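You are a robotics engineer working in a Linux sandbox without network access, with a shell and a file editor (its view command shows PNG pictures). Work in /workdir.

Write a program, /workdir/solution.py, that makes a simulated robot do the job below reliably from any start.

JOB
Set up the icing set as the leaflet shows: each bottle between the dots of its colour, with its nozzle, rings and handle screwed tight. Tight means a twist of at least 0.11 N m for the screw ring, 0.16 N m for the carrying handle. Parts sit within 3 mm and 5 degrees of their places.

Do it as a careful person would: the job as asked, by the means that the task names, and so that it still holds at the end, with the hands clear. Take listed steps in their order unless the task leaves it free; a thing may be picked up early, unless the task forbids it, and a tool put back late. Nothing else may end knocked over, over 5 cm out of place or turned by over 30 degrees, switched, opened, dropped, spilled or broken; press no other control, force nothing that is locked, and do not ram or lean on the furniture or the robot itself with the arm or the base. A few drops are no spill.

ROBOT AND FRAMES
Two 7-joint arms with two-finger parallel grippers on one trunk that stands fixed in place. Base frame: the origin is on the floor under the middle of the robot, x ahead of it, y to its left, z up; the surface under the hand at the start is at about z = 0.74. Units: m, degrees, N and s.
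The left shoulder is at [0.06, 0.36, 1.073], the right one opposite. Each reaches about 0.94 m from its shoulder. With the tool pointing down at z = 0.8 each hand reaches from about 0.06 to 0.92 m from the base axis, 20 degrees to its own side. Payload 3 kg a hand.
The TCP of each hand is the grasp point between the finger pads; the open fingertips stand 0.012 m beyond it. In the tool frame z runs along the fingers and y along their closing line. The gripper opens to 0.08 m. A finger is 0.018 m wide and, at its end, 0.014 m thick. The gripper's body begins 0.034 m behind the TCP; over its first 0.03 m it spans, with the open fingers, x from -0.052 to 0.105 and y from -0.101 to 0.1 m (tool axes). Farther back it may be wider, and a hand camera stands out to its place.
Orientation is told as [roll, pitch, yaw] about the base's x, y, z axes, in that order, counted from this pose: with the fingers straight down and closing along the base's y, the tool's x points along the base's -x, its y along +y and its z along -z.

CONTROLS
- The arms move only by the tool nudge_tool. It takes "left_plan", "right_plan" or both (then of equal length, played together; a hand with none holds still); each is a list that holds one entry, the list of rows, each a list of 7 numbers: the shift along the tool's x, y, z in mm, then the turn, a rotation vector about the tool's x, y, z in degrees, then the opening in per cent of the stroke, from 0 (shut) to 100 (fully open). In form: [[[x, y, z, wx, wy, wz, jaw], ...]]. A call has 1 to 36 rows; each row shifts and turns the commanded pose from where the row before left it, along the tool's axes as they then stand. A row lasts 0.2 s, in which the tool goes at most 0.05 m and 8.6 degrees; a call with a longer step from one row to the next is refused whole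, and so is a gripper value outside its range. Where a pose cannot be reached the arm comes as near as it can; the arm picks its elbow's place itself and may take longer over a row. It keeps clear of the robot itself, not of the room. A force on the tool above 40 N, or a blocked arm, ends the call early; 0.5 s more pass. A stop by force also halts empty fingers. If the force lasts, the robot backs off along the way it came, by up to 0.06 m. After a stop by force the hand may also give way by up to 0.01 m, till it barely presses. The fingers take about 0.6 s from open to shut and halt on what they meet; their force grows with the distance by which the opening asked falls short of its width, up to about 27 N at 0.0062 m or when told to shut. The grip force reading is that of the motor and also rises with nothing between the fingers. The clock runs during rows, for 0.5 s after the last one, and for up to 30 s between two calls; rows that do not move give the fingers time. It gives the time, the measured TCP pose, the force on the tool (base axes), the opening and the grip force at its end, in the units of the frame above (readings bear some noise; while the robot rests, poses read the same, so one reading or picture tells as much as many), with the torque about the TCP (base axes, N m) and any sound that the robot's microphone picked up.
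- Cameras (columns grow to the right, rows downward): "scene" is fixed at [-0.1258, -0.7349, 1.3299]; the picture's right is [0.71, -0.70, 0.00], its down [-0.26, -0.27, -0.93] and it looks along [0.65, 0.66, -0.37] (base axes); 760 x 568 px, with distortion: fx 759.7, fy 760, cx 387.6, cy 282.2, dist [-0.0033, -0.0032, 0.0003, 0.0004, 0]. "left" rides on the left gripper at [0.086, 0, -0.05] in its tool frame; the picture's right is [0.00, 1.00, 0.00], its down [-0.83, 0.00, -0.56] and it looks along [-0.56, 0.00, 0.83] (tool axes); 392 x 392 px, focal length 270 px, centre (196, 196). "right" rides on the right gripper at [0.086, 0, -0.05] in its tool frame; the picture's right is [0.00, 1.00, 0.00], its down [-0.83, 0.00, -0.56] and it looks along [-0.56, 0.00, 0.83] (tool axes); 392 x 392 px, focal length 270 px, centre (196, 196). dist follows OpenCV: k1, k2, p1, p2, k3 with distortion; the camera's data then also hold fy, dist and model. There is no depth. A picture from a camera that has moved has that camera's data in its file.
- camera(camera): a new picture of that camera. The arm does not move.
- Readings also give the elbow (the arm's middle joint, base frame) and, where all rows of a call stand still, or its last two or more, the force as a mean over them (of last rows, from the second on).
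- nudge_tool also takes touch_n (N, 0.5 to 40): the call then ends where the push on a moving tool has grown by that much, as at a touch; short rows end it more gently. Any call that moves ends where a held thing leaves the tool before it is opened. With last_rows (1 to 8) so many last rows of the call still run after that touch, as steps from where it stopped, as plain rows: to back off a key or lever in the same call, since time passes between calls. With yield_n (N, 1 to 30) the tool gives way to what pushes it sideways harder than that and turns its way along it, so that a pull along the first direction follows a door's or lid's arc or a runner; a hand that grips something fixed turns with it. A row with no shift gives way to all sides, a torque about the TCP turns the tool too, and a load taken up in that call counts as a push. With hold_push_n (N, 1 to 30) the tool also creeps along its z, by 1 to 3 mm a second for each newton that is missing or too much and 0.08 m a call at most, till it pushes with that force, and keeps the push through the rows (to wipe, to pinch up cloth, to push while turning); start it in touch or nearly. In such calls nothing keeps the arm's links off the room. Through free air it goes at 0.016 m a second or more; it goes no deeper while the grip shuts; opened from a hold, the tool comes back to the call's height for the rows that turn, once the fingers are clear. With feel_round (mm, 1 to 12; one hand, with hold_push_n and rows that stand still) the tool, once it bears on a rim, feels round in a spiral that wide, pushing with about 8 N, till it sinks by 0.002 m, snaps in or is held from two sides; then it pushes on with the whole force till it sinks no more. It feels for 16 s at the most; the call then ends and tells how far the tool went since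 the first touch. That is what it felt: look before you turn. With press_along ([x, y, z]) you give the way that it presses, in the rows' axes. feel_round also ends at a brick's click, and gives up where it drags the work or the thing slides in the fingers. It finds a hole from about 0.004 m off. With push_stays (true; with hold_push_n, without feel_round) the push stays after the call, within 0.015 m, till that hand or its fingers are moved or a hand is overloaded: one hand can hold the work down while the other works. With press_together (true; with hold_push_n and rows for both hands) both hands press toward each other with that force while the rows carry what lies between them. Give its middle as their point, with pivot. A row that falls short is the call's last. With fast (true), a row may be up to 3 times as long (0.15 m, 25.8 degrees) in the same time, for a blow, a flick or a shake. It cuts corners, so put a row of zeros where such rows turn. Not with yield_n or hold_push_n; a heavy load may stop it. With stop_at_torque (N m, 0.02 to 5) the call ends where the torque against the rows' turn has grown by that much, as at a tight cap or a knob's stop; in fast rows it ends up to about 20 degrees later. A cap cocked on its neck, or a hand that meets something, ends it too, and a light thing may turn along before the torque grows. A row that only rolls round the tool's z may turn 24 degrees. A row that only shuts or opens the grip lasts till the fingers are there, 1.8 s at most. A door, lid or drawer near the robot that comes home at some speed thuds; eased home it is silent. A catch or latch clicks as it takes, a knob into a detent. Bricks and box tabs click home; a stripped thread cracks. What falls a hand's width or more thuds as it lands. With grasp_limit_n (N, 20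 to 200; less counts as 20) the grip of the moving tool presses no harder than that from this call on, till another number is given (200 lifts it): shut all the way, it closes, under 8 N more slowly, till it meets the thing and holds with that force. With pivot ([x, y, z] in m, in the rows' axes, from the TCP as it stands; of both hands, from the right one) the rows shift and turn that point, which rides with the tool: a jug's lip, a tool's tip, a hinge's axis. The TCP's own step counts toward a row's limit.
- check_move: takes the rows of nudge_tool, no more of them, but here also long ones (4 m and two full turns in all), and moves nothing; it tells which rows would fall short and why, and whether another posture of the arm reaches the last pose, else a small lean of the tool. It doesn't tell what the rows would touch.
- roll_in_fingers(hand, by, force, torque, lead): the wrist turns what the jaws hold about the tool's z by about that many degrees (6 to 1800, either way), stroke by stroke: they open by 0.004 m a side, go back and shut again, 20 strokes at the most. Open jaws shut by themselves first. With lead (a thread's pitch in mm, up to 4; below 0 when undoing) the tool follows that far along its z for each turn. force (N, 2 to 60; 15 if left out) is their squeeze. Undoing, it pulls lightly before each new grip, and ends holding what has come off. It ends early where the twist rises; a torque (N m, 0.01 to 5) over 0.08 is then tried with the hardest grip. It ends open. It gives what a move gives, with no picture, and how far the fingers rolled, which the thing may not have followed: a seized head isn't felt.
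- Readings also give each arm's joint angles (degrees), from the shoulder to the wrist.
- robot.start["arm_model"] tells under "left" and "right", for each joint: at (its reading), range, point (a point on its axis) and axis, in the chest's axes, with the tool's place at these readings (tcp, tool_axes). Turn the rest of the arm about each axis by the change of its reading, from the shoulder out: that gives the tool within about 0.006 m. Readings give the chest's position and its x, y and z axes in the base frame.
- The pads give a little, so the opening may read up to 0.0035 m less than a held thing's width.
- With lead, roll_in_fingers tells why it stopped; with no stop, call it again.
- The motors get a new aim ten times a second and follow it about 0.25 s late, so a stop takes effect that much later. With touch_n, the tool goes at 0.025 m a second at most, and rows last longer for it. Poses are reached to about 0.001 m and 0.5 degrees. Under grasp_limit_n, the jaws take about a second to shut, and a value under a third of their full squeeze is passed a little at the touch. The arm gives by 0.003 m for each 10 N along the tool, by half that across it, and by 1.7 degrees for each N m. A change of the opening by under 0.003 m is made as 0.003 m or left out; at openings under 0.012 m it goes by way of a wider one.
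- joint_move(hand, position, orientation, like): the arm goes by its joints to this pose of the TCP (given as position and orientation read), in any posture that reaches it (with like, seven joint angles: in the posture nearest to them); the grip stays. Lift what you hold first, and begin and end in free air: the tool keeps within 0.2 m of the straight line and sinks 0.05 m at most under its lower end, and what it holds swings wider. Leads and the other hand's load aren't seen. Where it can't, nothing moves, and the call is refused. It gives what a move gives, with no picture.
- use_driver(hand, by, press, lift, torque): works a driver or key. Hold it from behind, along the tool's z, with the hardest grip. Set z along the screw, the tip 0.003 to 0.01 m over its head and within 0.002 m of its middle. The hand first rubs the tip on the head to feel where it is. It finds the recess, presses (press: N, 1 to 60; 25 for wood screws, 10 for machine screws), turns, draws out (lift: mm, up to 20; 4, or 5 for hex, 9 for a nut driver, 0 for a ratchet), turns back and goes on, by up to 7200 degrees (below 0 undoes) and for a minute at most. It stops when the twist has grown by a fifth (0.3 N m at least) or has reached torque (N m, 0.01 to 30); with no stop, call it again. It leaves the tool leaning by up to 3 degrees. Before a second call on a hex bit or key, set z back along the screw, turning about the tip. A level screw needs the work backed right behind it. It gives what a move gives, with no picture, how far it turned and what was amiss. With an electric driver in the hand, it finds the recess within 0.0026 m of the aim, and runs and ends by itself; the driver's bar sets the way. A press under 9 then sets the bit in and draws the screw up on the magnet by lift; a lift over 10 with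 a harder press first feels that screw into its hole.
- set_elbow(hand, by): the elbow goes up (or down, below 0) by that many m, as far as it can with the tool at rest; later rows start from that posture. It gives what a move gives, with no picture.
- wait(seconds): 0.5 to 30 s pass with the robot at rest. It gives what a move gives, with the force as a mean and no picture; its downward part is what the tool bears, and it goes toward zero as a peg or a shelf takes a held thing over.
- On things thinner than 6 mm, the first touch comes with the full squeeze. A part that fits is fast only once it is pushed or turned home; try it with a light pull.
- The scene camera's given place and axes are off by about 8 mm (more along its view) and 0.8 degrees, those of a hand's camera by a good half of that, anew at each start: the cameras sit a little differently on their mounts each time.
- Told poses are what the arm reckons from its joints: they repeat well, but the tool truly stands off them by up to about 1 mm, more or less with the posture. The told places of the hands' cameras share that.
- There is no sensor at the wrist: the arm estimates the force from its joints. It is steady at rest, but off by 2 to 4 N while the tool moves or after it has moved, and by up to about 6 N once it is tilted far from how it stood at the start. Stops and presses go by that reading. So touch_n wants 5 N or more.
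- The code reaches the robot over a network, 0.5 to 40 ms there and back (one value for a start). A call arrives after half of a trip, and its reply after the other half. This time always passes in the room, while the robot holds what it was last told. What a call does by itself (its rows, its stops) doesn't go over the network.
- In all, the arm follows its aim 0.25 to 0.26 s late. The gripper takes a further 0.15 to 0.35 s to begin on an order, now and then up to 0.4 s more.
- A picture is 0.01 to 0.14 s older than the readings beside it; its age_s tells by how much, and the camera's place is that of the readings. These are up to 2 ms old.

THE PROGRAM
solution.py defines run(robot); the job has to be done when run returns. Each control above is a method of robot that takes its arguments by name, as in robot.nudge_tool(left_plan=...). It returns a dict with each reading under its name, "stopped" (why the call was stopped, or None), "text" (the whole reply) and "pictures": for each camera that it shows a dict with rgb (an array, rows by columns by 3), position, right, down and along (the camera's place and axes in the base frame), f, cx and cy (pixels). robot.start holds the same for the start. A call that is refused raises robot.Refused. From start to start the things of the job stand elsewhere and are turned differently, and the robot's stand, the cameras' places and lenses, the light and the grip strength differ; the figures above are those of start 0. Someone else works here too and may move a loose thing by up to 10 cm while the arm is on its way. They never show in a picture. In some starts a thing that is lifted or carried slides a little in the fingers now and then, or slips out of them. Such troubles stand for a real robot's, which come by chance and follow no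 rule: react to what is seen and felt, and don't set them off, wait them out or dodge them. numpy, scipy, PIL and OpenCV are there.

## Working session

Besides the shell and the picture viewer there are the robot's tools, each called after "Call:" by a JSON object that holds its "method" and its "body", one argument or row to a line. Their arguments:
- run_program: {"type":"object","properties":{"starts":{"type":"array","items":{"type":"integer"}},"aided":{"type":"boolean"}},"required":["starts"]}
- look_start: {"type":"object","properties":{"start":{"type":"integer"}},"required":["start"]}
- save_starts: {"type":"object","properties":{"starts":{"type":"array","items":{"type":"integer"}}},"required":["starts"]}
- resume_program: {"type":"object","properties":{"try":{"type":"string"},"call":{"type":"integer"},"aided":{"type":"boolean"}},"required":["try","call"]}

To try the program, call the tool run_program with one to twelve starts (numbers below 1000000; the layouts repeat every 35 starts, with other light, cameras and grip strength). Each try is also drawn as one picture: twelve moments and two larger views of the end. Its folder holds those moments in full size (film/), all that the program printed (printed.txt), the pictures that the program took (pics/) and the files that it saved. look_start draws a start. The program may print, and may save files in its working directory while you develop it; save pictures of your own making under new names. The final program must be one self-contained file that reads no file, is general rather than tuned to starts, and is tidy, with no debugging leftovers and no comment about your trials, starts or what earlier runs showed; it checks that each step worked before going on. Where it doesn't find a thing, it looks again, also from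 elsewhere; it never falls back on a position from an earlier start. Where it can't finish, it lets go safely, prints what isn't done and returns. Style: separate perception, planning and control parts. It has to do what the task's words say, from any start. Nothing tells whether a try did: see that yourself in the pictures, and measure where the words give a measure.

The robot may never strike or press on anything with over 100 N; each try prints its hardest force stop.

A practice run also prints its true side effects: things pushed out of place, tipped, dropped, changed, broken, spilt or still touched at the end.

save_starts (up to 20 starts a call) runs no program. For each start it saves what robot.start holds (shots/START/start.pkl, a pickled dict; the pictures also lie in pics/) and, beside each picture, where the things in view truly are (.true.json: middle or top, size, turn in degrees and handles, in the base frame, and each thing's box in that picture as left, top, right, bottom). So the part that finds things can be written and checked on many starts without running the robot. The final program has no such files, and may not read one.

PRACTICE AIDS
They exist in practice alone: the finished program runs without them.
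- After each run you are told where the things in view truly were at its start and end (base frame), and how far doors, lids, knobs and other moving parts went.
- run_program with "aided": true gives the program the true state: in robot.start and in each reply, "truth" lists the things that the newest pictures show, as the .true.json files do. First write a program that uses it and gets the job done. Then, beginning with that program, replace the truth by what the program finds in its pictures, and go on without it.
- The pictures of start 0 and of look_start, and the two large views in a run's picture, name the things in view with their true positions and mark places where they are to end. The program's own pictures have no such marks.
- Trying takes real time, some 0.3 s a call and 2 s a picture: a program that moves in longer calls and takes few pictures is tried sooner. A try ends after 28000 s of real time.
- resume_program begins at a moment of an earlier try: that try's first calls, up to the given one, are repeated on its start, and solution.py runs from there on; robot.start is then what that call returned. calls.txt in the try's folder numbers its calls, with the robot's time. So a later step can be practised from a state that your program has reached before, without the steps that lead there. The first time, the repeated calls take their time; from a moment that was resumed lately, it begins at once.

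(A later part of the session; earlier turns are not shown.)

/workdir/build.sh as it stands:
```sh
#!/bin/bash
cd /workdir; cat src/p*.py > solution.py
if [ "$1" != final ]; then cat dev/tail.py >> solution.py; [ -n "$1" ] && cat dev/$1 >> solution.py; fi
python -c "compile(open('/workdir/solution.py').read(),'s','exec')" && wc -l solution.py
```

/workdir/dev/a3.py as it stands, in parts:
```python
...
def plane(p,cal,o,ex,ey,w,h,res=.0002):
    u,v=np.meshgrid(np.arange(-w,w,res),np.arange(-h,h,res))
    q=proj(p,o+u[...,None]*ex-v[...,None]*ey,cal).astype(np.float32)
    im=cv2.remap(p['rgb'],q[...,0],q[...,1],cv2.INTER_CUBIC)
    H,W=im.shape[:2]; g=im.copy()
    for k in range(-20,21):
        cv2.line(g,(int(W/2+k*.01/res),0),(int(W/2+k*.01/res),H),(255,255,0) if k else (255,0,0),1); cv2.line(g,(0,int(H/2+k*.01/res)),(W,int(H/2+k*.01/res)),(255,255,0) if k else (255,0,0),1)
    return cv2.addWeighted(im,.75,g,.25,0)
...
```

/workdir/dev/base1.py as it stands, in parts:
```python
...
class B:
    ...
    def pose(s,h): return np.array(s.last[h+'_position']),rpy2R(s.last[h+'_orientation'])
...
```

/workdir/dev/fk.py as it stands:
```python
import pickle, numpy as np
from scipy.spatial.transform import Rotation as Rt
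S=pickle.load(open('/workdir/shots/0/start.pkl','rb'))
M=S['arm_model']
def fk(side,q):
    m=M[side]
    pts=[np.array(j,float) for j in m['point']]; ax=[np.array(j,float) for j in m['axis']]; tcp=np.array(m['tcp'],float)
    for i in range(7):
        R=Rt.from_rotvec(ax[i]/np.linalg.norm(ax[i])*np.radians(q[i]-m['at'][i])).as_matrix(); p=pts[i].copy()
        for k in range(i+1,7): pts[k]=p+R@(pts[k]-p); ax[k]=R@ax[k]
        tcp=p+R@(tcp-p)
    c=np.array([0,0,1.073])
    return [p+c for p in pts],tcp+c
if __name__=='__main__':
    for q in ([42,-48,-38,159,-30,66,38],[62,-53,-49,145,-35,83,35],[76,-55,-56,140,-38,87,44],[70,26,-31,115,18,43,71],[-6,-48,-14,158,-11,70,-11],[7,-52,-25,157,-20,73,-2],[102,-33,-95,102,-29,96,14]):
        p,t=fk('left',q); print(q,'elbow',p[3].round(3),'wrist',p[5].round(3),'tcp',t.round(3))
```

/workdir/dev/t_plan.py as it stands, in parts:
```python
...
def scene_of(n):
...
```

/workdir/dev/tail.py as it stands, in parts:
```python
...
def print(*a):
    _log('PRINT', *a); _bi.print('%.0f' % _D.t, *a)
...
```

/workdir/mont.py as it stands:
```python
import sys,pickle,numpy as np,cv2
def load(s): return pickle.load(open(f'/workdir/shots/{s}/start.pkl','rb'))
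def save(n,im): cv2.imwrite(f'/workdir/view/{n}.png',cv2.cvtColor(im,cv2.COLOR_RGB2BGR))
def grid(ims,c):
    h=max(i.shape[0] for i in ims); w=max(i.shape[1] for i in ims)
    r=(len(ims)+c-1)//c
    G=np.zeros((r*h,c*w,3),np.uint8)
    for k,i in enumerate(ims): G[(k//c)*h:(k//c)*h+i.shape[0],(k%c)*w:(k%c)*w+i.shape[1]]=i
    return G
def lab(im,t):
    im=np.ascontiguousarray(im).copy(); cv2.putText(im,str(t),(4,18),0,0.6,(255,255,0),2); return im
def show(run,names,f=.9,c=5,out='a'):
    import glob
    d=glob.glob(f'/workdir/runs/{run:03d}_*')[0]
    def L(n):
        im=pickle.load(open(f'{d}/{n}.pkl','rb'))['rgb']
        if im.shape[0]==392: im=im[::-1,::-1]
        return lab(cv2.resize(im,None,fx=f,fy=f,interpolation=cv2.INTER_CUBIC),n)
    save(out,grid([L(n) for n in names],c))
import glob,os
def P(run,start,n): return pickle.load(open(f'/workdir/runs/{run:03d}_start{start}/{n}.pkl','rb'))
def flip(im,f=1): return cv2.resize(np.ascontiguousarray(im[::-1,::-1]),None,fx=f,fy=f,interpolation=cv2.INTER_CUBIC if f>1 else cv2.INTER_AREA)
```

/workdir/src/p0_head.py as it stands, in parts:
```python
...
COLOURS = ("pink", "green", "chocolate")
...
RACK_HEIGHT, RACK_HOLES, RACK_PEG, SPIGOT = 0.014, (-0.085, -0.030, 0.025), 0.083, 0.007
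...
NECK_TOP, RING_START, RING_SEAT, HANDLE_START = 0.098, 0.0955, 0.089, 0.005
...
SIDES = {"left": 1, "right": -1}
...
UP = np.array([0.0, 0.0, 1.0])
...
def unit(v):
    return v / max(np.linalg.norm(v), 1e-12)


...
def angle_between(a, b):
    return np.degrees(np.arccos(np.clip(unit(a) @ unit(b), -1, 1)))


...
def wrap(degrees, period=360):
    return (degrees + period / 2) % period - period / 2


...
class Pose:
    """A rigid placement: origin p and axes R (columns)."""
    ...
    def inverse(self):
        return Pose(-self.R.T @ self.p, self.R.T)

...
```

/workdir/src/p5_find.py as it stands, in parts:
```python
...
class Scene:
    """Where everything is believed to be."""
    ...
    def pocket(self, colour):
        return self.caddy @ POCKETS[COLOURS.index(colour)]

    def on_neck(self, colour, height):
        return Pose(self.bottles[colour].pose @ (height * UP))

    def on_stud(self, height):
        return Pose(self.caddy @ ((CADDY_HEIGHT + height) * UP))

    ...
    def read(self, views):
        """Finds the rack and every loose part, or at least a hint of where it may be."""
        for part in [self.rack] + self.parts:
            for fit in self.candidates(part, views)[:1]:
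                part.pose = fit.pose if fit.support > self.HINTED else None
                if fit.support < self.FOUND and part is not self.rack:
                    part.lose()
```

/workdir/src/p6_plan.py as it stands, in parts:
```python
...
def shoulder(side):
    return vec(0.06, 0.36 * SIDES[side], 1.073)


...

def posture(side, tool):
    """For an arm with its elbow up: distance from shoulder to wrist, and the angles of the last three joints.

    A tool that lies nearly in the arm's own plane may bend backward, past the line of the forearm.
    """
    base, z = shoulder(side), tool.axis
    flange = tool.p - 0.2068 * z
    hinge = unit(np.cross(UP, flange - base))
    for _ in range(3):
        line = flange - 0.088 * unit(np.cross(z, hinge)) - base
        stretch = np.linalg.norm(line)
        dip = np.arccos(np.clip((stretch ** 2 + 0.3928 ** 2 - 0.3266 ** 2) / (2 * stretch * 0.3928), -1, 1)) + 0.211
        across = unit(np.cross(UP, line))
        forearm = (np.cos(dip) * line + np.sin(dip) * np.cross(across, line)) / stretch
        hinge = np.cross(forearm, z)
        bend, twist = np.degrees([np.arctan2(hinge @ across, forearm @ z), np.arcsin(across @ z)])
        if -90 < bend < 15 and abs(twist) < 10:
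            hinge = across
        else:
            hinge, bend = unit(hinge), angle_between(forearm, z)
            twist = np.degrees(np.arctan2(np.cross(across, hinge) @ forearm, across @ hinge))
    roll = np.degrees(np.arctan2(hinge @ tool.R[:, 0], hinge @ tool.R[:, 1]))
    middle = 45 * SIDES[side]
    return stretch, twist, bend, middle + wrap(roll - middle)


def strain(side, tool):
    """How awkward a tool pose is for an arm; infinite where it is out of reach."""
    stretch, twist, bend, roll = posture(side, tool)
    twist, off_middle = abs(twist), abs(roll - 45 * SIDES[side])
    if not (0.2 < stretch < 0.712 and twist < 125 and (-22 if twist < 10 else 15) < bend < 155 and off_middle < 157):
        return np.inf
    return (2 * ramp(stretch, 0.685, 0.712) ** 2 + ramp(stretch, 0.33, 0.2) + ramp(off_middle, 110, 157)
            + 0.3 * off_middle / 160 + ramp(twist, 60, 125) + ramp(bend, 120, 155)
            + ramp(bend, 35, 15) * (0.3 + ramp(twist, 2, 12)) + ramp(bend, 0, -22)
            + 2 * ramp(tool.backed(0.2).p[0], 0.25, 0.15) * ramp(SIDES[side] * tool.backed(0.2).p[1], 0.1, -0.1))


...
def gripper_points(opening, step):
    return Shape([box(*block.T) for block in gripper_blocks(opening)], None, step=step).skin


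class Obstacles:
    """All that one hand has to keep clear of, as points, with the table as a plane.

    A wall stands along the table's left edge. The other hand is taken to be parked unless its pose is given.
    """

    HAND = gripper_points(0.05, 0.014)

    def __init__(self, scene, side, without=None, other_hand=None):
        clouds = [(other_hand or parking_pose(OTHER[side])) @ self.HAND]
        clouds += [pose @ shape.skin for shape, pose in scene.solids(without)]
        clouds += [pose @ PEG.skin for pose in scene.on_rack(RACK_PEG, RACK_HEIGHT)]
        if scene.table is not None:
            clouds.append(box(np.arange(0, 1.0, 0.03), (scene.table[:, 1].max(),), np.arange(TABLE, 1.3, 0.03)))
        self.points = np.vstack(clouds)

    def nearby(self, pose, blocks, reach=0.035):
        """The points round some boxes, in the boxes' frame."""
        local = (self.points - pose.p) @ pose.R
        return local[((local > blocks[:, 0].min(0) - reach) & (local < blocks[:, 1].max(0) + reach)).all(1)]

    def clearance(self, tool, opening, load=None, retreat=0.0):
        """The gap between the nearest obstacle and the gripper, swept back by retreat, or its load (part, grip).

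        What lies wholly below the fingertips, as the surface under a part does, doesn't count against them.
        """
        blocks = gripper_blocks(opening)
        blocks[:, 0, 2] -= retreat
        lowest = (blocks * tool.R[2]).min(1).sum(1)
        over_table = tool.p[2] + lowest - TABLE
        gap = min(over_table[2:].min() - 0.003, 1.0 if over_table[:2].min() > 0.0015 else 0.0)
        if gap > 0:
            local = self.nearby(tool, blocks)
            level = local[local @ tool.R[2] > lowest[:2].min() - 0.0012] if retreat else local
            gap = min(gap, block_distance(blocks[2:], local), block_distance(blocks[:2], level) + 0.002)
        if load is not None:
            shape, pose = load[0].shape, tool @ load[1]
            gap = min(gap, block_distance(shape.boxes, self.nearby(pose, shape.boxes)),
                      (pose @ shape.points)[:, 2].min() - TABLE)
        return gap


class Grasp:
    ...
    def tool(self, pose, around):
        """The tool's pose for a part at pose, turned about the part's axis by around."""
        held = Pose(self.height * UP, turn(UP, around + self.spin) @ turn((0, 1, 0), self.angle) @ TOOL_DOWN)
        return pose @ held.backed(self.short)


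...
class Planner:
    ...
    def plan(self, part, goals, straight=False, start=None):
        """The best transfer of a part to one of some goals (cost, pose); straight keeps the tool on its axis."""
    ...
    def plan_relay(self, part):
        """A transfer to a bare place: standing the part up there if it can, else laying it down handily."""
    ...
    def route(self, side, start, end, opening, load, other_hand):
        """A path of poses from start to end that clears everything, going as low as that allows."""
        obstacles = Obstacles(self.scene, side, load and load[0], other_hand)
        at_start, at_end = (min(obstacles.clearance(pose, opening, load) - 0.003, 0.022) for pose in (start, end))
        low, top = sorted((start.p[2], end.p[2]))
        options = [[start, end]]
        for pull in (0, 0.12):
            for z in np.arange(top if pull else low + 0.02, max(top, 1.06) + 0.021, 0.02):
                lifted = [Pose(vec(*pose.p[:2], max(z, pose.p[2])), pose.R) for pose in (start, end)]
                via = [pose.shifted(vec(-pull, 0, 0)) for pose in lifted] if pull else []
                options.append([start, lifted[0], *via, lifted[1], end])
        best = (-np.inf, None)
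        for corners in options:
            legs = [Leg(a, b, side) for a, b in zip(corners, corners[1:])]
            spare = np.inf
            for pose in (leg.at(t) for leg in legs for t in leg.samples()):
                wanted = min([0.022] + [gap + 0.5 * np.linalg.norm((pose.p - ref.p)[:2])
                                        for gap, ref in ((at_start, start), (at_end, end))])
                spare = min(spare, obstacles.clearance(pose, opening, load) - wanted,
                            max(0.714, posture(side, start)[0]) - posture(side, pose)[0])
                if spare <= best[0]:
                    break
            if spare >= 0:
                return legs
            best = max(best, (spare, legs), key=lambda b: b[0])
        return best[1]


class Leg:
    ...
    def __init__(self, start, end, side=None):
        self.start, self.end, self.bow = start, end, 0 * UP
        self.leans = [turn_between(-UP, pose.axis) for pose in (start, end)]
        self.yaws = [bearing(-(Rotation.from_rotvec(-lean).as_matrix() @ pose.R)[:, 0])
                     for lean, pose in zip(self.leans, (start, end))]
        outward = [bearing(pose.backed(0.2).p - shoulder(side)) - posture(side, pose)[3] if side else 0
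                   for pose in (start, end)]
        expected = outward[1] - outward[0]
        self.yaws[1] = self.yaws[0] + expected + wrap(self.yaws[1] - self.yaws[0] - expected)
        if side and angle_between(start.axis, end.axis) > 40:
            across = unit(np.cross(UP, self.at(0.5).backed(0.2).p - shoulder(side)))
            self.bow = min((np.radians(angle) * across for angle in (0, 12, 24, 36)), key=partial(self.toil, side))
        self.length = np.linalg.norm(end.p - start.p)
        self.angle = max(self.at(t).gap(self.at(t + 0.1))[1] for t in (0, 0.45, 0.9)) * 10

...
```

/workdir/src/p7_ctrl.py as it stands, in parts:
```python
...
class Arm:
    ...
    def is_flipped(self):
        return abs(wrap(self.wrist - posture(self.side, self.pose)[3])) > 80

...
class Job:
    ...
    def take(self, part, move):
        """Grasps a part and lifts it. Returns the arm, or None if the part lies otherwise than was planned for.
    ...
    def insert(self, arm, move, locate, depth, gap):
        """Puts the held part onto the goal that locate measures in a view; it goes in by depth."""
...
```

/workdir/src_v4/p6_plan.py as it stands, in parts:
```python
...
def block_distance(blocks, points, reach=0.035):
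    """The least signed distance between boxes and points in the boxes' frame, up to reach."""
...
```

```bash
cd /workdir && cat > dev/t_fore.py <<'E'
import sys; sys.path.insert(0,'/workdir'); sys.path.insert(0,'/workdir/dev')
import numpy as np, pickle
from scipy.spatial.transform import Rotation as Rt
from fk import M
def fk2(side,q):
    m=M[side]
    pts=[np.array(j,float) for j in m['point']]; ax=[np.array(j,float) for j in m['axis']]; tcp=np.array(m['tcp'],float)
    for i in range(7):
        R=Rt.from_rotvec(ax[i]/np.linalg.norm(ax[i])*np.radians(q[i]-m['at'][i])).as_matrix(); p=pts[i].copy()
        for k in range(i+1,7): pts[k]=p+R@(pts[k]-p); ax[k]=R@ax[k]
        tcp=p+R@(tcp-p)
    c=np.array([0,0,1.073])
    return [p+c for p in pts],ax,tcp+c
p,ax,t=fk2('right',[14,64,-8,65,-16,40,-105])
print('wrist',p[5].round(3),'fore',ax[4].round(2),'hinge6',ax[5].round(2),'tcp',t.round(3))
h=np.array([0.692,-0.136,0.894])
d=h-p[5]
print('handle top in wrist frame: back',-(d@ax[4]),'out',-(d@ax[5]),'x',d@np.cross(ax[4],ax[5]))
E
python dev/t_fore.py; grep -n "handle" runs/038_start124/log.txt | awk '$2<640' | tail -5 | cut -c1-260; cat dev/tail.py | head -80
```

```text
wrist [ 0.722 -0.252  0.963] fore [ 0.78  0.06 -0.62] hinge6 [-0.34  0.88 -0.33] tcp [ 0.856 -0.269  0.783]
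handle top in wrist frame: back -0.026853314003350313 out -0.13511272271357816 x -0.010648217473277412
1044:1104.8 -- take handle
1072:1132.7 -- inspect handle
1082:1145.4 -- relay handle
1083:1145.4 -- take handle
1105:1184.4 -- take handle


# ======================= development harness =======================
import os as _os
import pickle as _pk, time as _time, traceback as _tb, builtins as _bi
_LOG = []
class _Limit(BaseException): pass
class _D: truth = []; n = 0; calls = 0; t = 0; known = {}
def _log(*a):
    if not _LOG: _LOG.append(open('log.txt', 'w'))
    _LOG[0].write('%6.1f ' % _D.t + ' '.join(str(x) for x in a) + '\n'); _LOG[0].flush()
def print(*a):
    _log('PRINT', *a); _bi.print('%.0f' % _D.t, *a)
_r = lambda x, k=1: np.round(np.asarray(x, float), k).tolist()
def _true(key, m):
    c = [t for t in _D.truth if key in t['name']]
    return min(c, key=lambda t: np.linalg.norm(m - t['centre'])) if c else None
def _cmp(kind, colour, pose):
    key = {'ring': 'screw', 'handle': 'handle', 'rack': 'rack'}.get(kind.name, colour)
    m = pose @ vec(0, 0, {'ring': .007, 'rack': .013}.get(kind.name, kind.shape.height / 2)); t = _true(key, m)
    s = 'at %s tilt %.1f' % (_r(m, 4), angle_between(pose.axis, UP))
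    if t: s += ' err %s tilt %d' % (_r((m - t['centre']) * 1e3), t['tilt']) + (' yaw %.1f' % wrap(bearing(pose.R[:, 0]) - t['yaw'], 90) if kind.name == 'bottle' else '')
    return s
class _Robot:
    def __init__(s, r): s._r = r; s.start = r.start; s.Refused = r.Refused; _D.truth = r.start.get('truth') or []; _D.t = r.start.get('time', 0)
    def __getattr__(s, name):
        def f(**k):
            if _D.t > getattr(_D, 'limit', 1800): raise _Limit('dev limit')
            _D.calls += 1; r = getattr(s._r, name)(**k); _D.t = r.get('time', _D.t)
            if r.get('truth'): _D.truth = r['truth']
            if name == 'camera':
                _D.last = (r['pictures'][k['camera']], k['camera']); return r
            h = k.get('hand') or ('left' if 'left_plan' in k else 'right'); o = {a: b for a, b in k.items() if 'plan' not in a and a not in ('hand', 'press_along')}
            if name != 'check_move':
                _log('  #%d' % _D.calls, name[:5], h[0], len(k[h + '_plan'][0]) if h + '_plan' in k else '', o or '', r[h + '_position'], _r(r[h + '_orientation'], 0), 'F', r[h + '_wrist_force'], 'op', r[h + '_opening'], 'j' + ','.join('%.0f' % x for x in r[h + '_joint angles']), 'E%s' % _r(r[h + '_elbow'], 2) if name == 'set_elbow' else '',
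                     ('STOP ' + r['stopped'].replace('the force on the tool changed by as much as was asked', 'TOUCH|').split('|')[0][:160]) if r['stopped'] else '', {a: b for a, b in r.items() if not a.startswith(('left', 'right', 'chest', 'stopped')) and a not in ("text", "time", "truth", "pictures", "head pan, tilt")} or '')
            return r
        return f
_look = Arm.look
def _look2(s):
    v = _look(s); _D.n += 1; v.n = _D.n
    _pk.dump(dict(pic=_D.last[0], tool=(s.pose.p, s.pose.R), opening=s.opening, mount=s.mount, side=s.side, truth=_D.truth, load=s.load and (s.load[0].kind.name, s.load[0].colour, s.load[1].p, s.load[1].R)), open('v%03d.pkl' % _D.n, 'wb'))
    _log('  #%d view %d' % (_D.calls, _D.n), s.side); _watch(); return v
Arm.look = _look2
def _watch():
    for t in _D.truth:
        if 'screw' in t['name']: continue
        k = t['name']; o = _D.known.get(k)
        if o and (np.linalg.norm(np.array(o['centre']) - t['centre']) > .004 or abs(o['tilt'] - t['tilt']) > 4): _log('    TRUE', k, t['centre'], 'yaw', t['yaw'], 'tilt', t['tilt'], 'was', o['centre'])
        _D.known[k] = t
_refit = Scene.measure; _D.quiet = 0
def _refit2(s, part, pose, views, *a, **k):
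    f = _refit(s, part, pose, views, *a, **k)
    if not _D.quiet: _log('    refit', part.name, [v.n for v in views], 'sup %.2f seen %.2f' % (f.support, f.seen), 'moved', _r((f.pose.p - pose.p) * 1e3), _cmp(part.kind, part.colour, f.pose))
    return f
Scene.measure = _refit2
_cand = Scene.candidates
def _cand2(s, part, views, near=None):
    _D.quiet += 1; t0 = _time.time(); F = _cand(s, part, views, near); _D.quiet -= 1
    _log('    find', part.name, [v.n for v in views], '%.1fs' % (_time.time() - t0), *['| %.2f %s' % (f.support, _cmp(part.kind, part.colour, f.pose)) for f in F[:2]]); return F
Scene.candidates = _cand2
_fh = fit_held
def fit_held(part, grip, view):
    f = _fh(part, grip, view); g = view.tool.inverse() @ f.pose
    _log('    held', part.name, view.n, 'sup %.2f' % f.support, 'base moved', _r((g.p - grip.p) * 1e3), 'turn', _r(Rotation.from_matrix(g.R @ grip.R.T).as_rotvec(degrees=True)), _cmp(part.kind, part.colour, f.pose)); return f
_fo = fit_outline
def fit_outline(shape, start, *a, **k):
    f = _fo(shape, start, *a, **k)
    if shape is CADDY: _log('    caddy sup %.2f seen %.2f' % (f.support, f.seen), _r((f.pose.p - start.p) * 1e3), _r(f.pose.p, 4), 'turn %.1f' % f.pose.gap(start)[1])
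    return f
_feel = Arm.feel; _fr = Arm.feel_round
def _ins(s, arm, move, locate, *a, **k):
    def loc(v):
        _D.goal = locate(v); return _D.goal
    g = _insert(s, arm, move, loc, *a, **k); _log('    INSERTED', arm.load[0].name, _r((arm.load[0].pose.p - g.p) * 1e3)); return g
_insert = Job.insert; Job.insert = _ins
def _fr2(s, w):
    _log('    TOUCH', s.load[0].name, _r((s.load[0].pose.p - _D.goal.p) * 1e3)); return _fr(s, w)
Arm.feel_round = _fr2
_cal = calibrate
```

```bash
cd /workdir && cp -r src src_v11pre && cat dev/ed.py && cd dev && cat > e_fore.py <<'E'
from ed import *
P='/workdir/src/p6_plan.py'
s=open(P).read()
a=s.index('def posture(side, tool):'); b=s.index('def strain(side, tool):')
new='''class Posture:
    """How an arm with its elbow up holds a tool.

    stretch is the distance from shoulder to wrist; twist, bend and roll are the angles of the last three joints.
    A tool that lies nearly in the arm's own plane may bend backward, past the line of the forearm.
    """

    def __init__(self, side, tool):
        base, z = shoulder(side), tool.axis
        flange = tool.p - 0.2068 * z
        hinge = unit(np.cross(UP, flange - base))
        for _ in range(3):
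            line = flange - 0.088 * unit(np.cross(z, hinge)) - base
            stretch = np.linalg.norm(line)
            dip = np.arccos(np.clip((stretch ** 2 + 0.3928 ** 2 - 0.3266 ** 2) / (0.7856 * stretch), -1, 1)) + 0.211
            across = unit(np.cross(UP, line))
            forearm = (np.cos(dip) * line + np.sin(dip) * np.cross(across, line)) / stretch
            hinge = np.cross(forearm, z)
            bend, twist = np.degrees([np.arctan2(hinge @ across, forearm @ z), np.arcsin(across @ z)])
            if -90 < bend < 15 and abs(twist) < 10:
                hinge = across
            else:
                hinge, bend = unit(hinge), angle_between(forearm, z)
                twist = np.degrees(np.arctan2(np.cross(across, hinge) @ forearm, across @ hinge))
        roll, middle = np.degrees(np.arctan2(hinge @ tool.R[:, 0], hinge @ tool.R[:, 1])), 45 * SIDES[side]
        self.stretch, self.twist, self.bend, self.roll = stretch, twist, bend, middle + wrap(roll - middle)
        self.wrist = Pose(base + line, np.c_[np.cross(hinge, forearm), hinge, forearm])


'''
s=s[:a]+new+s[b:]
def rep(s,x,y):
    assert s.count(x)==1,(x,s.count(x)); return s.replace(x,y)
s=rep(s,'''    stretch, twist, bend, roll = posture(side, tool)
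    twist, off_middle = abs(twist), abs(roll - 45 * SIDES[side])
''','''    arm = Posture(side, tool)
    stretch, twist, bend, off_middle = arm.stretch, abs(arm.twist), arm.bend, abs(arm.roll - 45 * SIDES[side])
''')
s=rep(s,"max(0.714, posture(side, start)[0]) - posture(side, pose)[0])","max(0.714, Posture(side, start).stretch) - Posture(side, pose).stretch)")
s=rep(s,"- posture(side, pose)[3] if side","- Posture(side, pose).roll if side")
s=rep(s,'''    """All that one hand has to keep clear of, as points, with the table as a plane.

    A wall stands along the table's left edge. The other hand is taken to be parked unless its pose is given.
    """

    HAND = gripper_points(0.05, 0.014)

    def __init__(self, scene, side, without=None, other_hand=None):
''','''    """All that one arm has to keep clear of, as points, with the table as a plane.

    A wall stands along the table's left edge. The other hand is taken to be parked unless its pose is given.
    FOREARM holds boxes in the wrist's frame; the forearm bulges to one side, along the wrist's hinge.
    """

    HAND = gripper_points(0.05, 0.014)
    FOREARM = np.array([((-0.05, -0.05, -0.09), (0.05, 0.13, 0.05)), ((-0.05, -0.05, -0.25), (0.05, 0.09, -0.09))])

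    def __init__(self, scene, side, without=None, other_hand=None):
''')
s=rep(s,"        self.points = np.vstack(clouds)\n","        self.side, self.points = side, np.vstack(clouds)\n")
s=rep(s,'''        """The gap between the nearest obstacle and the gripper, swept back by retreat, or its load (part, grip).
''','''        """The least gap to the forearm, to the gripper, swept back by retreat, or to its load (part, grip).
''')
s=rep(s,'''            gap = min(gap, block_distance(blocks[2:], local), block_distance(blocks[:2], level) + 0.002)
''','''            gap = min(gap, block_distance(blocks[2:], local), block_distance(blocks[:2], level) + 0.002,
                      block_distance(self.FOREARM, self.nearby(Posture(self.side, tool).wrist, self.FOREARM)))
''')
open(P,'w').write(s)
P='/workdir/src/p7_ctrl.py'
s=open(P).read()
s=rep(s,"posture(self.side, self.pose)[3]","Posture(self.side, self.pose).roll")
open(P,'w').write(s)
E
PYTHONPATH=. python e_fore.py; cd ..; grep -n "posture(" src/* dev/tail.py dev/x_*.py; sed -n 80,140p dev/tail.py | cut -c1-330; ls dev
```

```text
def sub(f,a,b,n=1):
    f='/workdir/'+f; s=open(f).read(); assert s.count(a)>=1,(f,a); assert n==0 or s.count(a)==n,(f,a,s.count(a)); open(f,'w').write(s.replace(a,b))
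def between(f,a,b,new):
    f='/workdir/'+f; s=open(f).read(); assert s.count(a)==1,(f,a,s.count(a)); i=s.index(a); j=s.index(b,i+1); open(f,'w').write(s[:i]+new+s[j:])
dev/tail.py:88:    _log('    plan', part.name, '%.1fs' % (_time.time() - t0), m and (m.side, 'cost %.2f' % m.cost, _r(m.grasp.key, 4), _r(m.take.p, 3), _r(posture(m.side, m.take), 2), _r(m.place.p, 3), _r(posture(m.side, m.place), 2))); return m
dev/tail.py:93:    _log('    handover', part.name, '%.1fs' % (_time.time() - t0), m and (m.side, 'cost %.2f' % m.cost, _r(m.grasp.key, 4), _r(m.goal.p, 3), _r(m.goal.axis, 2), _r(posture(m.side, m.place), 2), _r(posture(m.onward.side, m.onward.take), 2))); return m
dev/tail.py:112:    d = wrap(s.wrist - posture(s.side, s.pose)[3])
dev/x_air.py:9:    _D.peak = max(_D.peak, abs((s.elbow - shoulder(s.side)) @ sw)); _D.wr = max(_D.wr, abs(wrap(s.wrist - posture(s.side, s.pose)[3]))); _D.ly = max(getattr(_D, 'ly', 0), s.elbow[1])
dev/x_bend.py:9:        _log('POSE', _r(p, 2), _r(t.axis, 2), ok, _r(t.gap(arm.pose), 4), _r(posture('right', t), 2), _r(r['right_joint angles'], 0))
dev/x_unf.py:5:    def st(w): _bi.print(w, _r(a.pose.p, 3), _r(a.pose.axis, 2), _r(a.elbow, 2), 'wrist off %.0f' % wrap(a.wrist - posture(a.side, a.pose)[3]))
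_cal = calibrate
def calibrate(views, caddy):
    r = _cal(views, caddy); _log('    calibrate', r and (_r(r[0][:3] * 1e3), _r(np.degrees(r[0][3:]), 2), _r(r[1].p, 4)))
    if r: _pk.dump(r[0], open('mount_%s.pkl' % _D.last[1], 'wb'))
    return r
_plan = Planner.plan
def _plan2(s, part, goals, *a, **k):
    t0 = _time.time(); m = _plan(s, part, goals, *a, **k)
    _log('    plan', part.name, '%.1fs' % (_time.time() - t0), m and (m.side, 'cost %.2f' % m.cost, _r(m.grasp.key, 4), _r(m.take.p, 3), _r(posture(m.side, m.take), 2), _r(m.place.p, 3), _r(posture(m.side, m.place), 2))); return m
Planner.plan = _plan2
_ph = Planner.plan_handover
def _ph2(s, part, start):
    t0 = _time.time(); m = _ph(s, part, start)
    _log('    handover', part.name, '%.1fs' % (_time.time() - t0), m and (m.side, 'cost %.2f' % m.cost, _r(m.grasp.key, 4), _r(m.goal.p, 3), _r(m.goal.axis, 2), _r(posture(m.side, m.place), 2), _r(posture(m.onward.side, m.onward.take), 2))); return m
Planner.plan_handover = _ph2
for _n in ('seat_bottle', 'seat_nozzle', 'screw_ring', 'screw_handle', 'survey', 'relay', 'search', 'search_caddy', 'put_aside', 'inspect', 'tighten', 'insert', 'set_down', 'take', 'hand_over', 'resume_thread', 'drag', 'make_room', 'take_off', 'let_go'):
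    def _w(f, n):
        def g(s, *a, **k):
            _log('==' if n[:2] in ('se', 'sc', 'su') else '--', n, *[getattr(x, 'name', x) for x in a if isinstance(x, (str, Part))]); return f(s, *a, **k)
        return g
    setattr(Job, _n, _w(getattr(Job, _n), _n))
def _dump(s, why):
    sc = s.scene; _D.dumps = getattr(_D, 'dumps', 0) + 1
    f = lambda p: p and (p.p, p.R)
    _pk.dump(dict(caddy=f(sc.caddy), leaflet=f(sc.leaflet), table=sc.table, parts=[(f(p.pose), p.seated) for p in [sc.rack] + sc.parts]), open('scene%02d.pkl' % _D.dumps, 'wb')); _log('    DUMP', _D.dumps, why)
def _w2(f, n):
    def g(s, *a, **k):
        _dump(s, n); return f(s, *a, **k)
    return g
Job.relay = _w2(Job.relay, 'relay'); Job.search = _w2(Job.search, 'search'); Job.drag = _w2(Job.drag, 'drag'); Job.inspect = _w2(Job.inspect, 'inspect')
_unf = Arm.unfold
def _unf2(s):
    d = wrap(s.wrist - posture(s.side, s.pose)[3])
    if abs(d) > 50: _log('    WRIST off', s.side, '%.0f' % d)
    return _unf(s)
Arm.unfold = _unf2
_att = Job.attempt
def _att2(s, *actions):
    def wrapped(a):
        try: a()
        except (Setback, s.robot.Refused): raise
        except Exception: _log(_tb.format_exc()); _bi.print('BUG', _tb.format_exc()[-500:]); raise
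    return _att(s, *[partial(wrapped, a) for a in actions])
Job.attempt = _att2
_run = run
def run(robot):
    t0 = _time.time()
    try: _run(_Robot(robot))
    except (Exception, _Limit): _log(_tb.format_exc()); _bi.print(_tb.format_exc()[-700:])
    _bi.print('sim %.0f real %.0f calls %d views %d' % (_D.t, _time.time() - t0, _D.calls, _D.n))
a1.py
a2.py
a3.py
base0.py
base1.py
bench_16,17.pkl
cal1.npy
cal11.pkl
cal11b.pkl
cal1b.npy
e1.py
e2.py
e3.py
e4.py
e5.py
e6.py
e7.py
e8.py
e_fore.py
ed.py
feat.pkl
fk.py
lib.py
mc.txt
mkres.py
res.py
t_as.py
t_ask.py
t_ask2.py
t_b6.py
t_bench.py
t_bf.py
t_bf2.py
t_c.py
t_cal.py
t_cal2.py
t_col.py
t_d1.py
t_d2.py
t_dims.py
t_dr.py
t_dr2.py
t_dr3.py
t_elb.py
t_elb2.py
t_elb3.py
t_feat.py
t_feat2.py
t_find.py
t_fing.py
t_fit.py
t_fore.py
t_fp.py
t_g.py
t_g2.py
t_gap.py
t_hh.py
t_ho.py
t_ho2.py
t_ho3.py
t_ho4.py
t_hp.py
t_j.py
t_lb.py
t_lb2.py
t_lh.py
t_lh2.py
t_lh3.py
t_mc.py
t_new.py
t_noz.py
t_pad.py
t_pad2.py
t_path.py
t_pl.py
t_plan.py
t_pocket.py
t_prof.py
t_prof2.py
t_read.py
t_ring.py
t_ring2.py
t_st.py
t_survey.py
t_tint.py
t_top.py
t_v.py
t_x.py
tail.py
v1.py
x_air.py
x_bend.py
x_drop.py
x_probe.py
x_pull.py
x_res.py
x_slide.py
x_tumble.py
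x_unf.py
```

```bash
cd /workdir && python - <<'E'
s=open('dev/tail.py').read()
s=s.replace("_LOG = []\n","_LOG = []\ndef posture(side, tool):\n    a = Posture(side, tool); return a.stretch, a.twist, a.bend, a.roll\n",1)
open('dev/tail.py','w').write(s)
E
cat dev/t_plan.py; echo ------; cat dev/lib.py; echo -----; cat dev/t_elb3.py | head -50; nproc
```

```text
from lib import *
import json,time
def scene_of(n):
    T=json.load(open(f'/workdir/shots/{n}/pics/000_scene.true.json'))['things']; S=Scene(); rings=list(S.rings)
    S.table=np.array([[.3,-.4],[.99,-.4],[.99,.7],[.3,.7]])
    for t in T:
        nm=t['name']; c=np.array(t['centre']); base=Pose(vec(c[0],c[1],t['foot_top_z'][0]),turn(UP,t['yaw']))
        if 'caddy' in nm: S.caddy=Pose(base.p,turn(UP,t['yaw']-90))
        elif 'leaflet' in nm: R=turn(UP,t['yaw']+90); S.leaflet=Pose(base.p-R[:,0]*.0965,R)
        elif 'rack' in nm: S.rack.pose=base
        elif 'bottle' in nm: S.bottles[nm.split()[0]].pose=base
        elif 'nozzle' in nm: [p for p in S.nozzles.values() if p.colour in nm][0].pose=Pose(base.p)
        elif 'ring' in nm: rings.pop().pose=Pose(base.p)
        elif 'handle' in nm: S.handle.pose=Pose(base.p) if t['tilt']<5 else None; S.ht=t
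    return S
def d(m): return m and '%s%.1f/%d'%(m.side[0],m.cost,m.grasp.angle)
if __name__=='__main__':
  for n in map(int,sys.argv[1:]):
    S=scene_of(n); Pl=Planner(S); out=[]; t0=time.time()
    if any(p.pose is None for p in S.parts if p is not S.handle) or S.caddy is None or S.leaflet is None: print(n,'missing'); continue
    def step(part,goal,straight=False):
        m=Pl.plan(part,[(0,goal)],straight); s=d(m)
        if m is None or m.cost>3:
            r=Pl.plan_relay(part); m2=r and Pl.plan(part,[(0,goal)],straight,r.goal); s='[%s|%s+%s]'%(s,d(r),d(m2))
        out.append(s); part.pose=goal; part.seated=True
    for c in COLOURS: step(S.bottles[c],S.pocket(c))
    for c in COLOURS: step(S.nozzles[c],S.on_neck(c,NECK_TOP-SPIGOT))
    for c in COLOURS: step(min([r for r in S.rings if not r.seated],key=lambda r:np.linalg.norm(r.pose.p-S.bottles[c].pose.p)),S.on_neck(c,RING_SEAT),True)
    if S.handle.pose: step(S.handle,S.on_stud(0),True)
    print(n,'%.0fs'%(time.time()-t0),*out,flush=True)
------
import sys,glob; sys.path.insert(0,'/workdir')
from mont import *
for f in sorted(glob.glob('/workdir/src/p*.py')): exec(compile(open(f).read(),f,'exec'))
R0=np.diag([-1.,1,-1])
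S11=[35,38,43,47,49,55,60,61,62,69]
def toolof(S,h): return Pose(S[h+'_position'],Rotation.from_euler('xyz',S[h+'_orientation'],degrees=True).as_matrix()@R0)
def handof(p):
    S=p['state']; return min(('left','right'),key=lambda h:np.linalg.norm(np.array(S[h+'_position'])-p['position']))
def mkview(p,cal):
    h=handof(p); S=p['state']; v=View(p,toolof(S,h),S[h+'_opening'],cal[:6] if h=='left' else cal[6:12]); v.truth=p.get('truth'); v.hand=h; return v
def draw(v,items,f=3,crop=None,gamma=.7):
    im=cv2.resize((255*(v.rgb/255)**gamma).astype(np.uint8),None,fx=f,fy=f,interpolation=cv2.INTER_CUBIC); U=[]
    for k,(sh,pose) in enumerate(items):
        X,N=sh.outline(pose,v); uv=(v.project(pose@X)+.5)*f-.5; U.append(uv)
        for u in uv:
            if 0<=u[0]<392*f-1 and 0<=u[1]<392*f-1: im[int(round(u[1])),int(round(u[0]))]=(255,0,0); im[int(round(u[1])),min(int(round(u[0]))+1,392*f-1)]=(255,255,0)
    if crop:
        c=(np.vstack(U).min(0)+np.vstack(U).max(0))/2; im=cv2.getRectSubPix(im,(crop,crop),(float(round(c[0]))+.5,float(round(c[1]))+.5))
    return np.ascontiguousarray(im[::-1,::-1])
def true_poses(truth):
    out=[]
    for t in truth:
        n=t['name']; c=np.array(t['centre'])
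        sh=BOTTLE if 'bottle' in n else RING if 'ring' in n else HANDLE if 'handle' in n else NOZZLE if 'nozzle' in n and 'rack' not in n else None
        if sh is None or t['tilt']>5: continue
        out.append((n,sh,Pose(vec(c[0],c[1],t['foot_top_z'][0]),turn(UP,t['yaw']))))
    return out
def V(run,start,n):
    d=P(run,start,'v%03d'%n); m=d['mount']
    if not np.any(m):
        f='/workdir/runs/%03d_start%d/mount_%s.pkl'%(run,start,d['side'])
        if os.path.exists(f): m=pickle.load(open(f,'rb'))
    v=View(d['pic'],Pose(*d['tool']),d['opening'],m); v.truth=d['truth']; v.n=n; v.side=d['side']; v.load=d['load']; return v
def sheet(run,start,ns,f=1.0,c=4,out='a'):
    save(out,grid([lab(flip(P(run,start,'v%03d'%n)['pic']['rgb'],f),n) for n in ns],c))
def tr(v,key): return [t for t in v.truth if key in t['name']]
-----
import re,glob,sys,pickle,numpy as np
from fk import fk
for f in sorted(glob.glob('/workdir/runs/029_start*/log.txt')):
    last={}; n={'l':0,'r':0}; tot=0; hi={'l':0,'r':0}
    for l in open(f):
        m=re.search(r'#\d+ (\w+) ([lr]) (\d*).* j([-0-9,]+) ',l)
        if not m: continue
        q=[float(x) for x in m[4].split(',')]
        if len(q)!=7: continue
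        s=m[2]; p,t=fk('left' if s=='l' else 'right',q); y=abs(p[3][1]); tot+=1
        if s in last and m[1]=='nudge':
            q0,y0,t0=last[s]
            if abs(q0[0]-q0[2])>45 and np.linalg.norm(t-t0)>max((0.5-y0)/1.5,0.07): n[s]+=1
            if y0>0.43 and np.linalg.norm(t-t0)>0.1: hi[s]+=1
        last[s]=(q,y,t)
    print(f.split('/')[-2],tot,n,hi)
2
```

```bash
cd /workdir/dev && ls ../shots | sort -n | tr '\n' ' '; cat > t_fore2.py <<'E'
from t_plan import *
F=Obstacles.FOREARM.copy()
for n in map(int,sys.argv[1:]):
    res=[]
    for on in (0,1):
        Obstacles.FOREARM=F if on else F[:1]*1e-6
        S=scene_of(n); Pl=Planner(S); out=[]; t0=time.time()
        if any(p.pose is None for p in S.parts if p is not S.handle) or S.caddy is None or S.leaflet is None: break
        def step(part,goal,straight=False):
            m=Pl.plan(part,[(0,goal)],straight); s=d(m)
            if m is None or m.cost>3:
                r=Pl.plan_relay(part); m2=r and Pl.plan(part,[(0,goal)],straight,r.goal); s='[%s|%s+%s]'%(s,d(r),d(m2))
            out.append(s); part.pose=goal; part.seated=True
        for c in COLOURS: step(S.bottles[c],S.pocket(c))
        for c in COLOURS: step(S.nozzles[c],S.on_neck(c,NECK_TOP-SPIGOT))
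        for c in COLOURS: step(min([r for r in S.rings if not r.seated],key=lambda r:np.linalg.norm(r.pose.p-S.bottles[c].pose.p)),S.on_neck(c,RING_SEAT),True)
        if S.handle.pose: step(S.handle,S.on_stud(0),True)
        res.append(out)
    if len(res)<2: print(n,'missing'); continue
    print(n,'same' if res[0]==res[1] else [(a,b) for a,b in zip(*res) if a!=b],flush=True)
E
(timeout 550 python t_fore2.py $(seq 0 17) > /tmp/f1.txt 2>&1 &) ; timeout 550 python t_fore2.py $(seq 18 34) > /tmp/f2.txt 2>&1; sleep 5; cat /tmp/f1.txt /tmp/f2.txt
```

```text
0 1 2 3 4 5 6 7 8 9 10 11 12 13 14 15 16 17 18 19 20 21 22 23 24 25 26 27 28 29 30 31 32 33 34 0 same
1 same
2 [('l1.5/-21', 'r1.8/28')]
3 same
4 same
5 same
6 same
7 same
8 same
9 same
10 [('l2.5/-28', 'r2.6/28')]
11 missing
12 same
13 same
14 same
15 missing
16 same
18 same
19 same
20 same
21 same
22 same
23 same
24 same
25 same
26 missing
27 same
28 missing
29 same
30 same
31 same
32 same
33 same
34 missing
```

```bash
cd /workdir/dev && cat /tmp/f1.txt | tail -2; cat > t_fore3.py <<'E'
from t_plan import *
F=Obstacles.FOREARM.copy()
Obstacles.FOREARM=F[:1]*1e-6
for n in map(int,sys.argv[1:]):
    S=scene_of(n); Pl=Planner(S); out=[]
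    def step(part,goal,straight=False):
        m=Pl.plan(part,[(0,goal)],straight)
        if m:
            O=Obstacles(S,m.side,part)
            for nm,t in (('take',m.take),('place',m.place)):
                w=Posture(m.side,t).wrist; loc=w.inverse()@O.points
                g=[block_distance(F[k:k+1],loc,0.1) for k in (0,1)]
                if min(g)<0.03:
                    k=int(np.argmin(g)); be=np.maximum(F[k,0]-loc,loc-F[k,1]); i=np.argmin(np.linalg.norm(np.maximum(be,0),axis=1)+np.minimum(be.max(1),0))
                    print(n,part.name,nm,d(m),np.round(g,3),'pt',O.points[i].round(3),'loc',loc[i].round(3),'wrist',w.p.round(3))
        part.pose=goal; part.seated=True
    for c in COLOURS: step(S.bottles[c],S.pocket(c))
    for c in COLOURS: step(S.nozzles[c],S.on_neck(c,NECK_TOP-SPIGOT))
E
python t_fore3.py 2 10
```

```text
15 missing
16 same
2 silver nozzle take l1.5/-21 [-0.011  0.059] pt [ 0.62  -0.007  0.862] loc [0.039 0.119 0.036] wrist [ 0.564 -0.094  0.941]
10 blue nozzle take l2.5/-28 [0.003 0.1  ] pt [0.719 0.06  0.882] loc [0.001 0.082 0.053] wrist [0.641 0.011 0.914]
```

```bash
cd /workdir && grep -n "DUMP\|plan silver\|handover silver\|^ *[0-9.]* ==\|^ *[0-9.]* --" runs/038_start124/log.txt | awk '$2>560 && $2<640' | cut -c1-220; head -12 dev/t_ho4.py
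```

```text
575: 566.3     DUMP 13 inspect
576: 566.3 -- inspect silver nozzle
587: 585.2     DUMP 14 inspect
588: 585.2 -- inspect silver nozzle
598: 606.6 == seat_nozzle chocolate
599: 606.6     handover silver nozzle 3.3s None
600: 606.6     plan silver nozzle 1.8s ('right', 'cost 3.03', [0.0208, -82.0, 0.028, 0.009], [0.852, -0.273, 0.757], [0.68, -28.84, 41.12, -98.34], [0.4, -0.136, 0.761], [0.4, -33.63, 35.71, -21.73])
601: 606.6     handover silver nozzle 9.9s ('left', 'cost 0.86', [0.003, 129.0, 0.037, 0.004], [0.44, -0.1, 0.98], [0.0, -0.77, 0.64], [0.56, -82.97, 103.48, -80.62], [0.34, 73.02, 48.7, -155.26])
602: 606.6     DUMP 15 relay
603: 606.6 -- relay silver nozzle
604: 606.6 -- take silver nozzle
616: 633.9 == seat_nozzle chocolate
617: 633.9     handover silver nozzle 0.9s None
618: 633.9     plan silver nozzle 0.9s ('right', 'cost 3.12', [0.02, -94.0, 0.028, 0.009], [0.853, -0.275, 0.758], [0.7, -9.34, 49.78, -115.73], [0.402, -0.139, 0.761], [0.39, -8.45, 30.23, -46.81])
619: 633.9     handover silver nozzle 8.3s ('left', 'cost 0.86', [0.003, 129.0, 0.037, 0.004], [0.44, -0.1, 0.98], [0.0, -0.77, 0.64], [0.56, -82.97, 103.48, -80.62], [0.34, 73.02, 48.7, -155.26])
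620: 633.9     DUMP 16 relay
621: 633.9 -- relay silver nozzle
622: 633.9 -- take silver nozzle
from t_plan import *
rng=np.random.default_rng(int(sys.argv[1]))
def cantake(Pl,S,part):
    b=9
    for side in SIDES:
        ob=Obstacles(S,side,part)
        for g in grasps_for(part,part.pose): b=min(b,Pl.stance(side,part,part.pose,g,ob,b,45)[0])
    return '%.1f'%b if b<9 else '-'
for n in map(int,sys.argv[1:]):
    S=scene_of(n); Pl=Planner(S); out=[]
    if S.leaflet is None or S.caddy is None or S.rack.pose is None or any(p.pose is None for p in S.nozzles.values()): continue
    for c in COLOURS: S.bottles[c].pose=S.pocket(c); S.bottles[c].seated=True
```

```bash
cd /workdir/dev && cat > t_fore4.py <<'E'
from t_plan import *
def load(run,start,k):
    D=pickle.load(open('/workdir/runs/%03d_start%d/scene%02d.pkl'%(run,start,k),'rb')); S=Scene(); g=lambda x: x and Pose(*x)
    S.caddy,S.leaflet,S.table=g(D['caddy']),g(D['leaflet']),D['table']
    for p,(x,s) in zip([S.rack]+S.parts,D['parts']): p.pose=g(x); p.seated=s
    return S
if __name__=='__main__':
    F=Obstacles.FOREARM.copy()
    for on in (0,1):
        Obstacles.FOREARM=F if on else F[:1]*1e-6
        S=load(38,124,15); Pl=Planner(S); part=S.nozzles['chocolate']; t0=time.time()
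        m=Pl.plan_relay(part); w=Posture(m.side,m.take)
        print(d(m),m.take.p.round(3),np.round([w.stretch,w.twist,w.bend,w.roll],2),'gap',block_distance(F,w.wrist.inverse()@Obstacles(S,m.side,part).points,.1).round(3),'%.1fs'%(time.time()-t0))
E
python t_fore4.py
```

```text
r3.0/-82 [ 0.852 -0.273  0.757] [  0.68 -28.84  41.12 -98.34] gap -0.013 8.4s
r4.6/-94 [ 0.853 -0.275  0.758] [   0.7   -10.62   48.65 -113.75] gap 0.005 8.3s
```

```bash
cd /workdir && cat dev/x_drop.py && ./build.sh x_drop.py
```

```text
# ---- practice build: lets parts fall on purpose and skips the screwing ----
_rng = np.random.default_rng()
_D.limit = 2600; _D.dropped = Counter(); _D.armed = None
_take0 = Job.take
def _take(s, part, move):
    arm = _take0(s, part, move)
    if arm and _D.dropped[part] == 0:
        _D.dropped[part] += 1
        if _rng.random() < DROP.get(part.kind.name, 0): _D.armed = _rng.uniform(0.04, 0.26)
    return arm
Job.take = _take
DROP = dict(bottle=.5, nozzle=.8, ring=.8, handle=.9)
_run0 = Arm.run
def _runx(s, legs):
    if _D.armed is None or not s.load: return _run0(s, legs)
    d, _D.armed = _D.armed, None
    poses = [p for leg in legs for p in leg.rows(0.028, 6.5)]
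    cum = np.cumsum([a.gap(b)[0] for a, b in zip([s.aim] + poses, poses)]); k = min(int((cum < d).sum()), len(poses) - 1)
    poses = poses[:k + 3]; steps = [a.inverse() @ b for a, b in zip([s.aim] + poses, poses)]
    rows = [[float(x) for x in [*(1000 * q.p), *Rotation.from_matrix(q.R).as_rotvec(degrees=True)]] + [0.0 if i < k else float(100 * (s.opening + 0.012) / STROKE)] for i, q in enumerate(steps)]
    part = s.load[0]; s.note(s.robot.nudge_tool(**{f"{s.side}_plan": [rows]})); s.aim = s.pose
    _log('DROP', part.name, 'after %.3f' % d, 'at', _r(poses[k].p, 3)); s.jaw = s.opening
    s.nudge([[0] * 6] * 6)
    raise Setback(f"dropped {part.name}")
Arm.run = _runx
def _tighten(s, arm, part, seat):
    arm.withdraw(); part.seated = True
Job.tighten = _tighten
def _perform(s):
    sc = s.scene; out = []
    steps = ([(sc.bottles[c].name, partial(s.seat_bottle, c), lambda c=c: sc.bottles[c].seated, lambda: True) for c in COLOURS]
             + [(sc.nozzles[c].name, partial(s.seat_nozzle, c), lambda c=c: sc.nozzles[c].seated, lambda c=c: sc.bottles[c].seated) for c in COLOURS]
             + [('ring ' + c, partial(s.screw_ring, c), lambda c=c: c in s.tight, lambda c=c: sc.bottles[c].seated and sc.nozzles[c].seated) for c in COLOURS]
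             + [('handle', s.screw_handle, lambda: 'caddy' in s.tight, lambda: True)])
    for name, act, done, can in steps:
        t0 = _D.t
        for k in range(5):
            any(s.attempt(s.prepare) for _ in range(2))
            if done() or not can() or k == 4 or _D.t - t0 > 500: break
            s.attempt(act)
        _log('STEP', name, 'ok' if done() else 'FAILED' if can() else 'skipped', 'tries', k, '%.0fs' % (_D.t - t0))
        if not done(): out.append(name)
    s.attempt(s.finish); return out
Job.perform = _perform
def print(*a):
    _log('PRINT', *a)
    if not a[0].startswith('Setback'): _bi.print('%.0f' % _D.t, *a)
2537 solution.py
```

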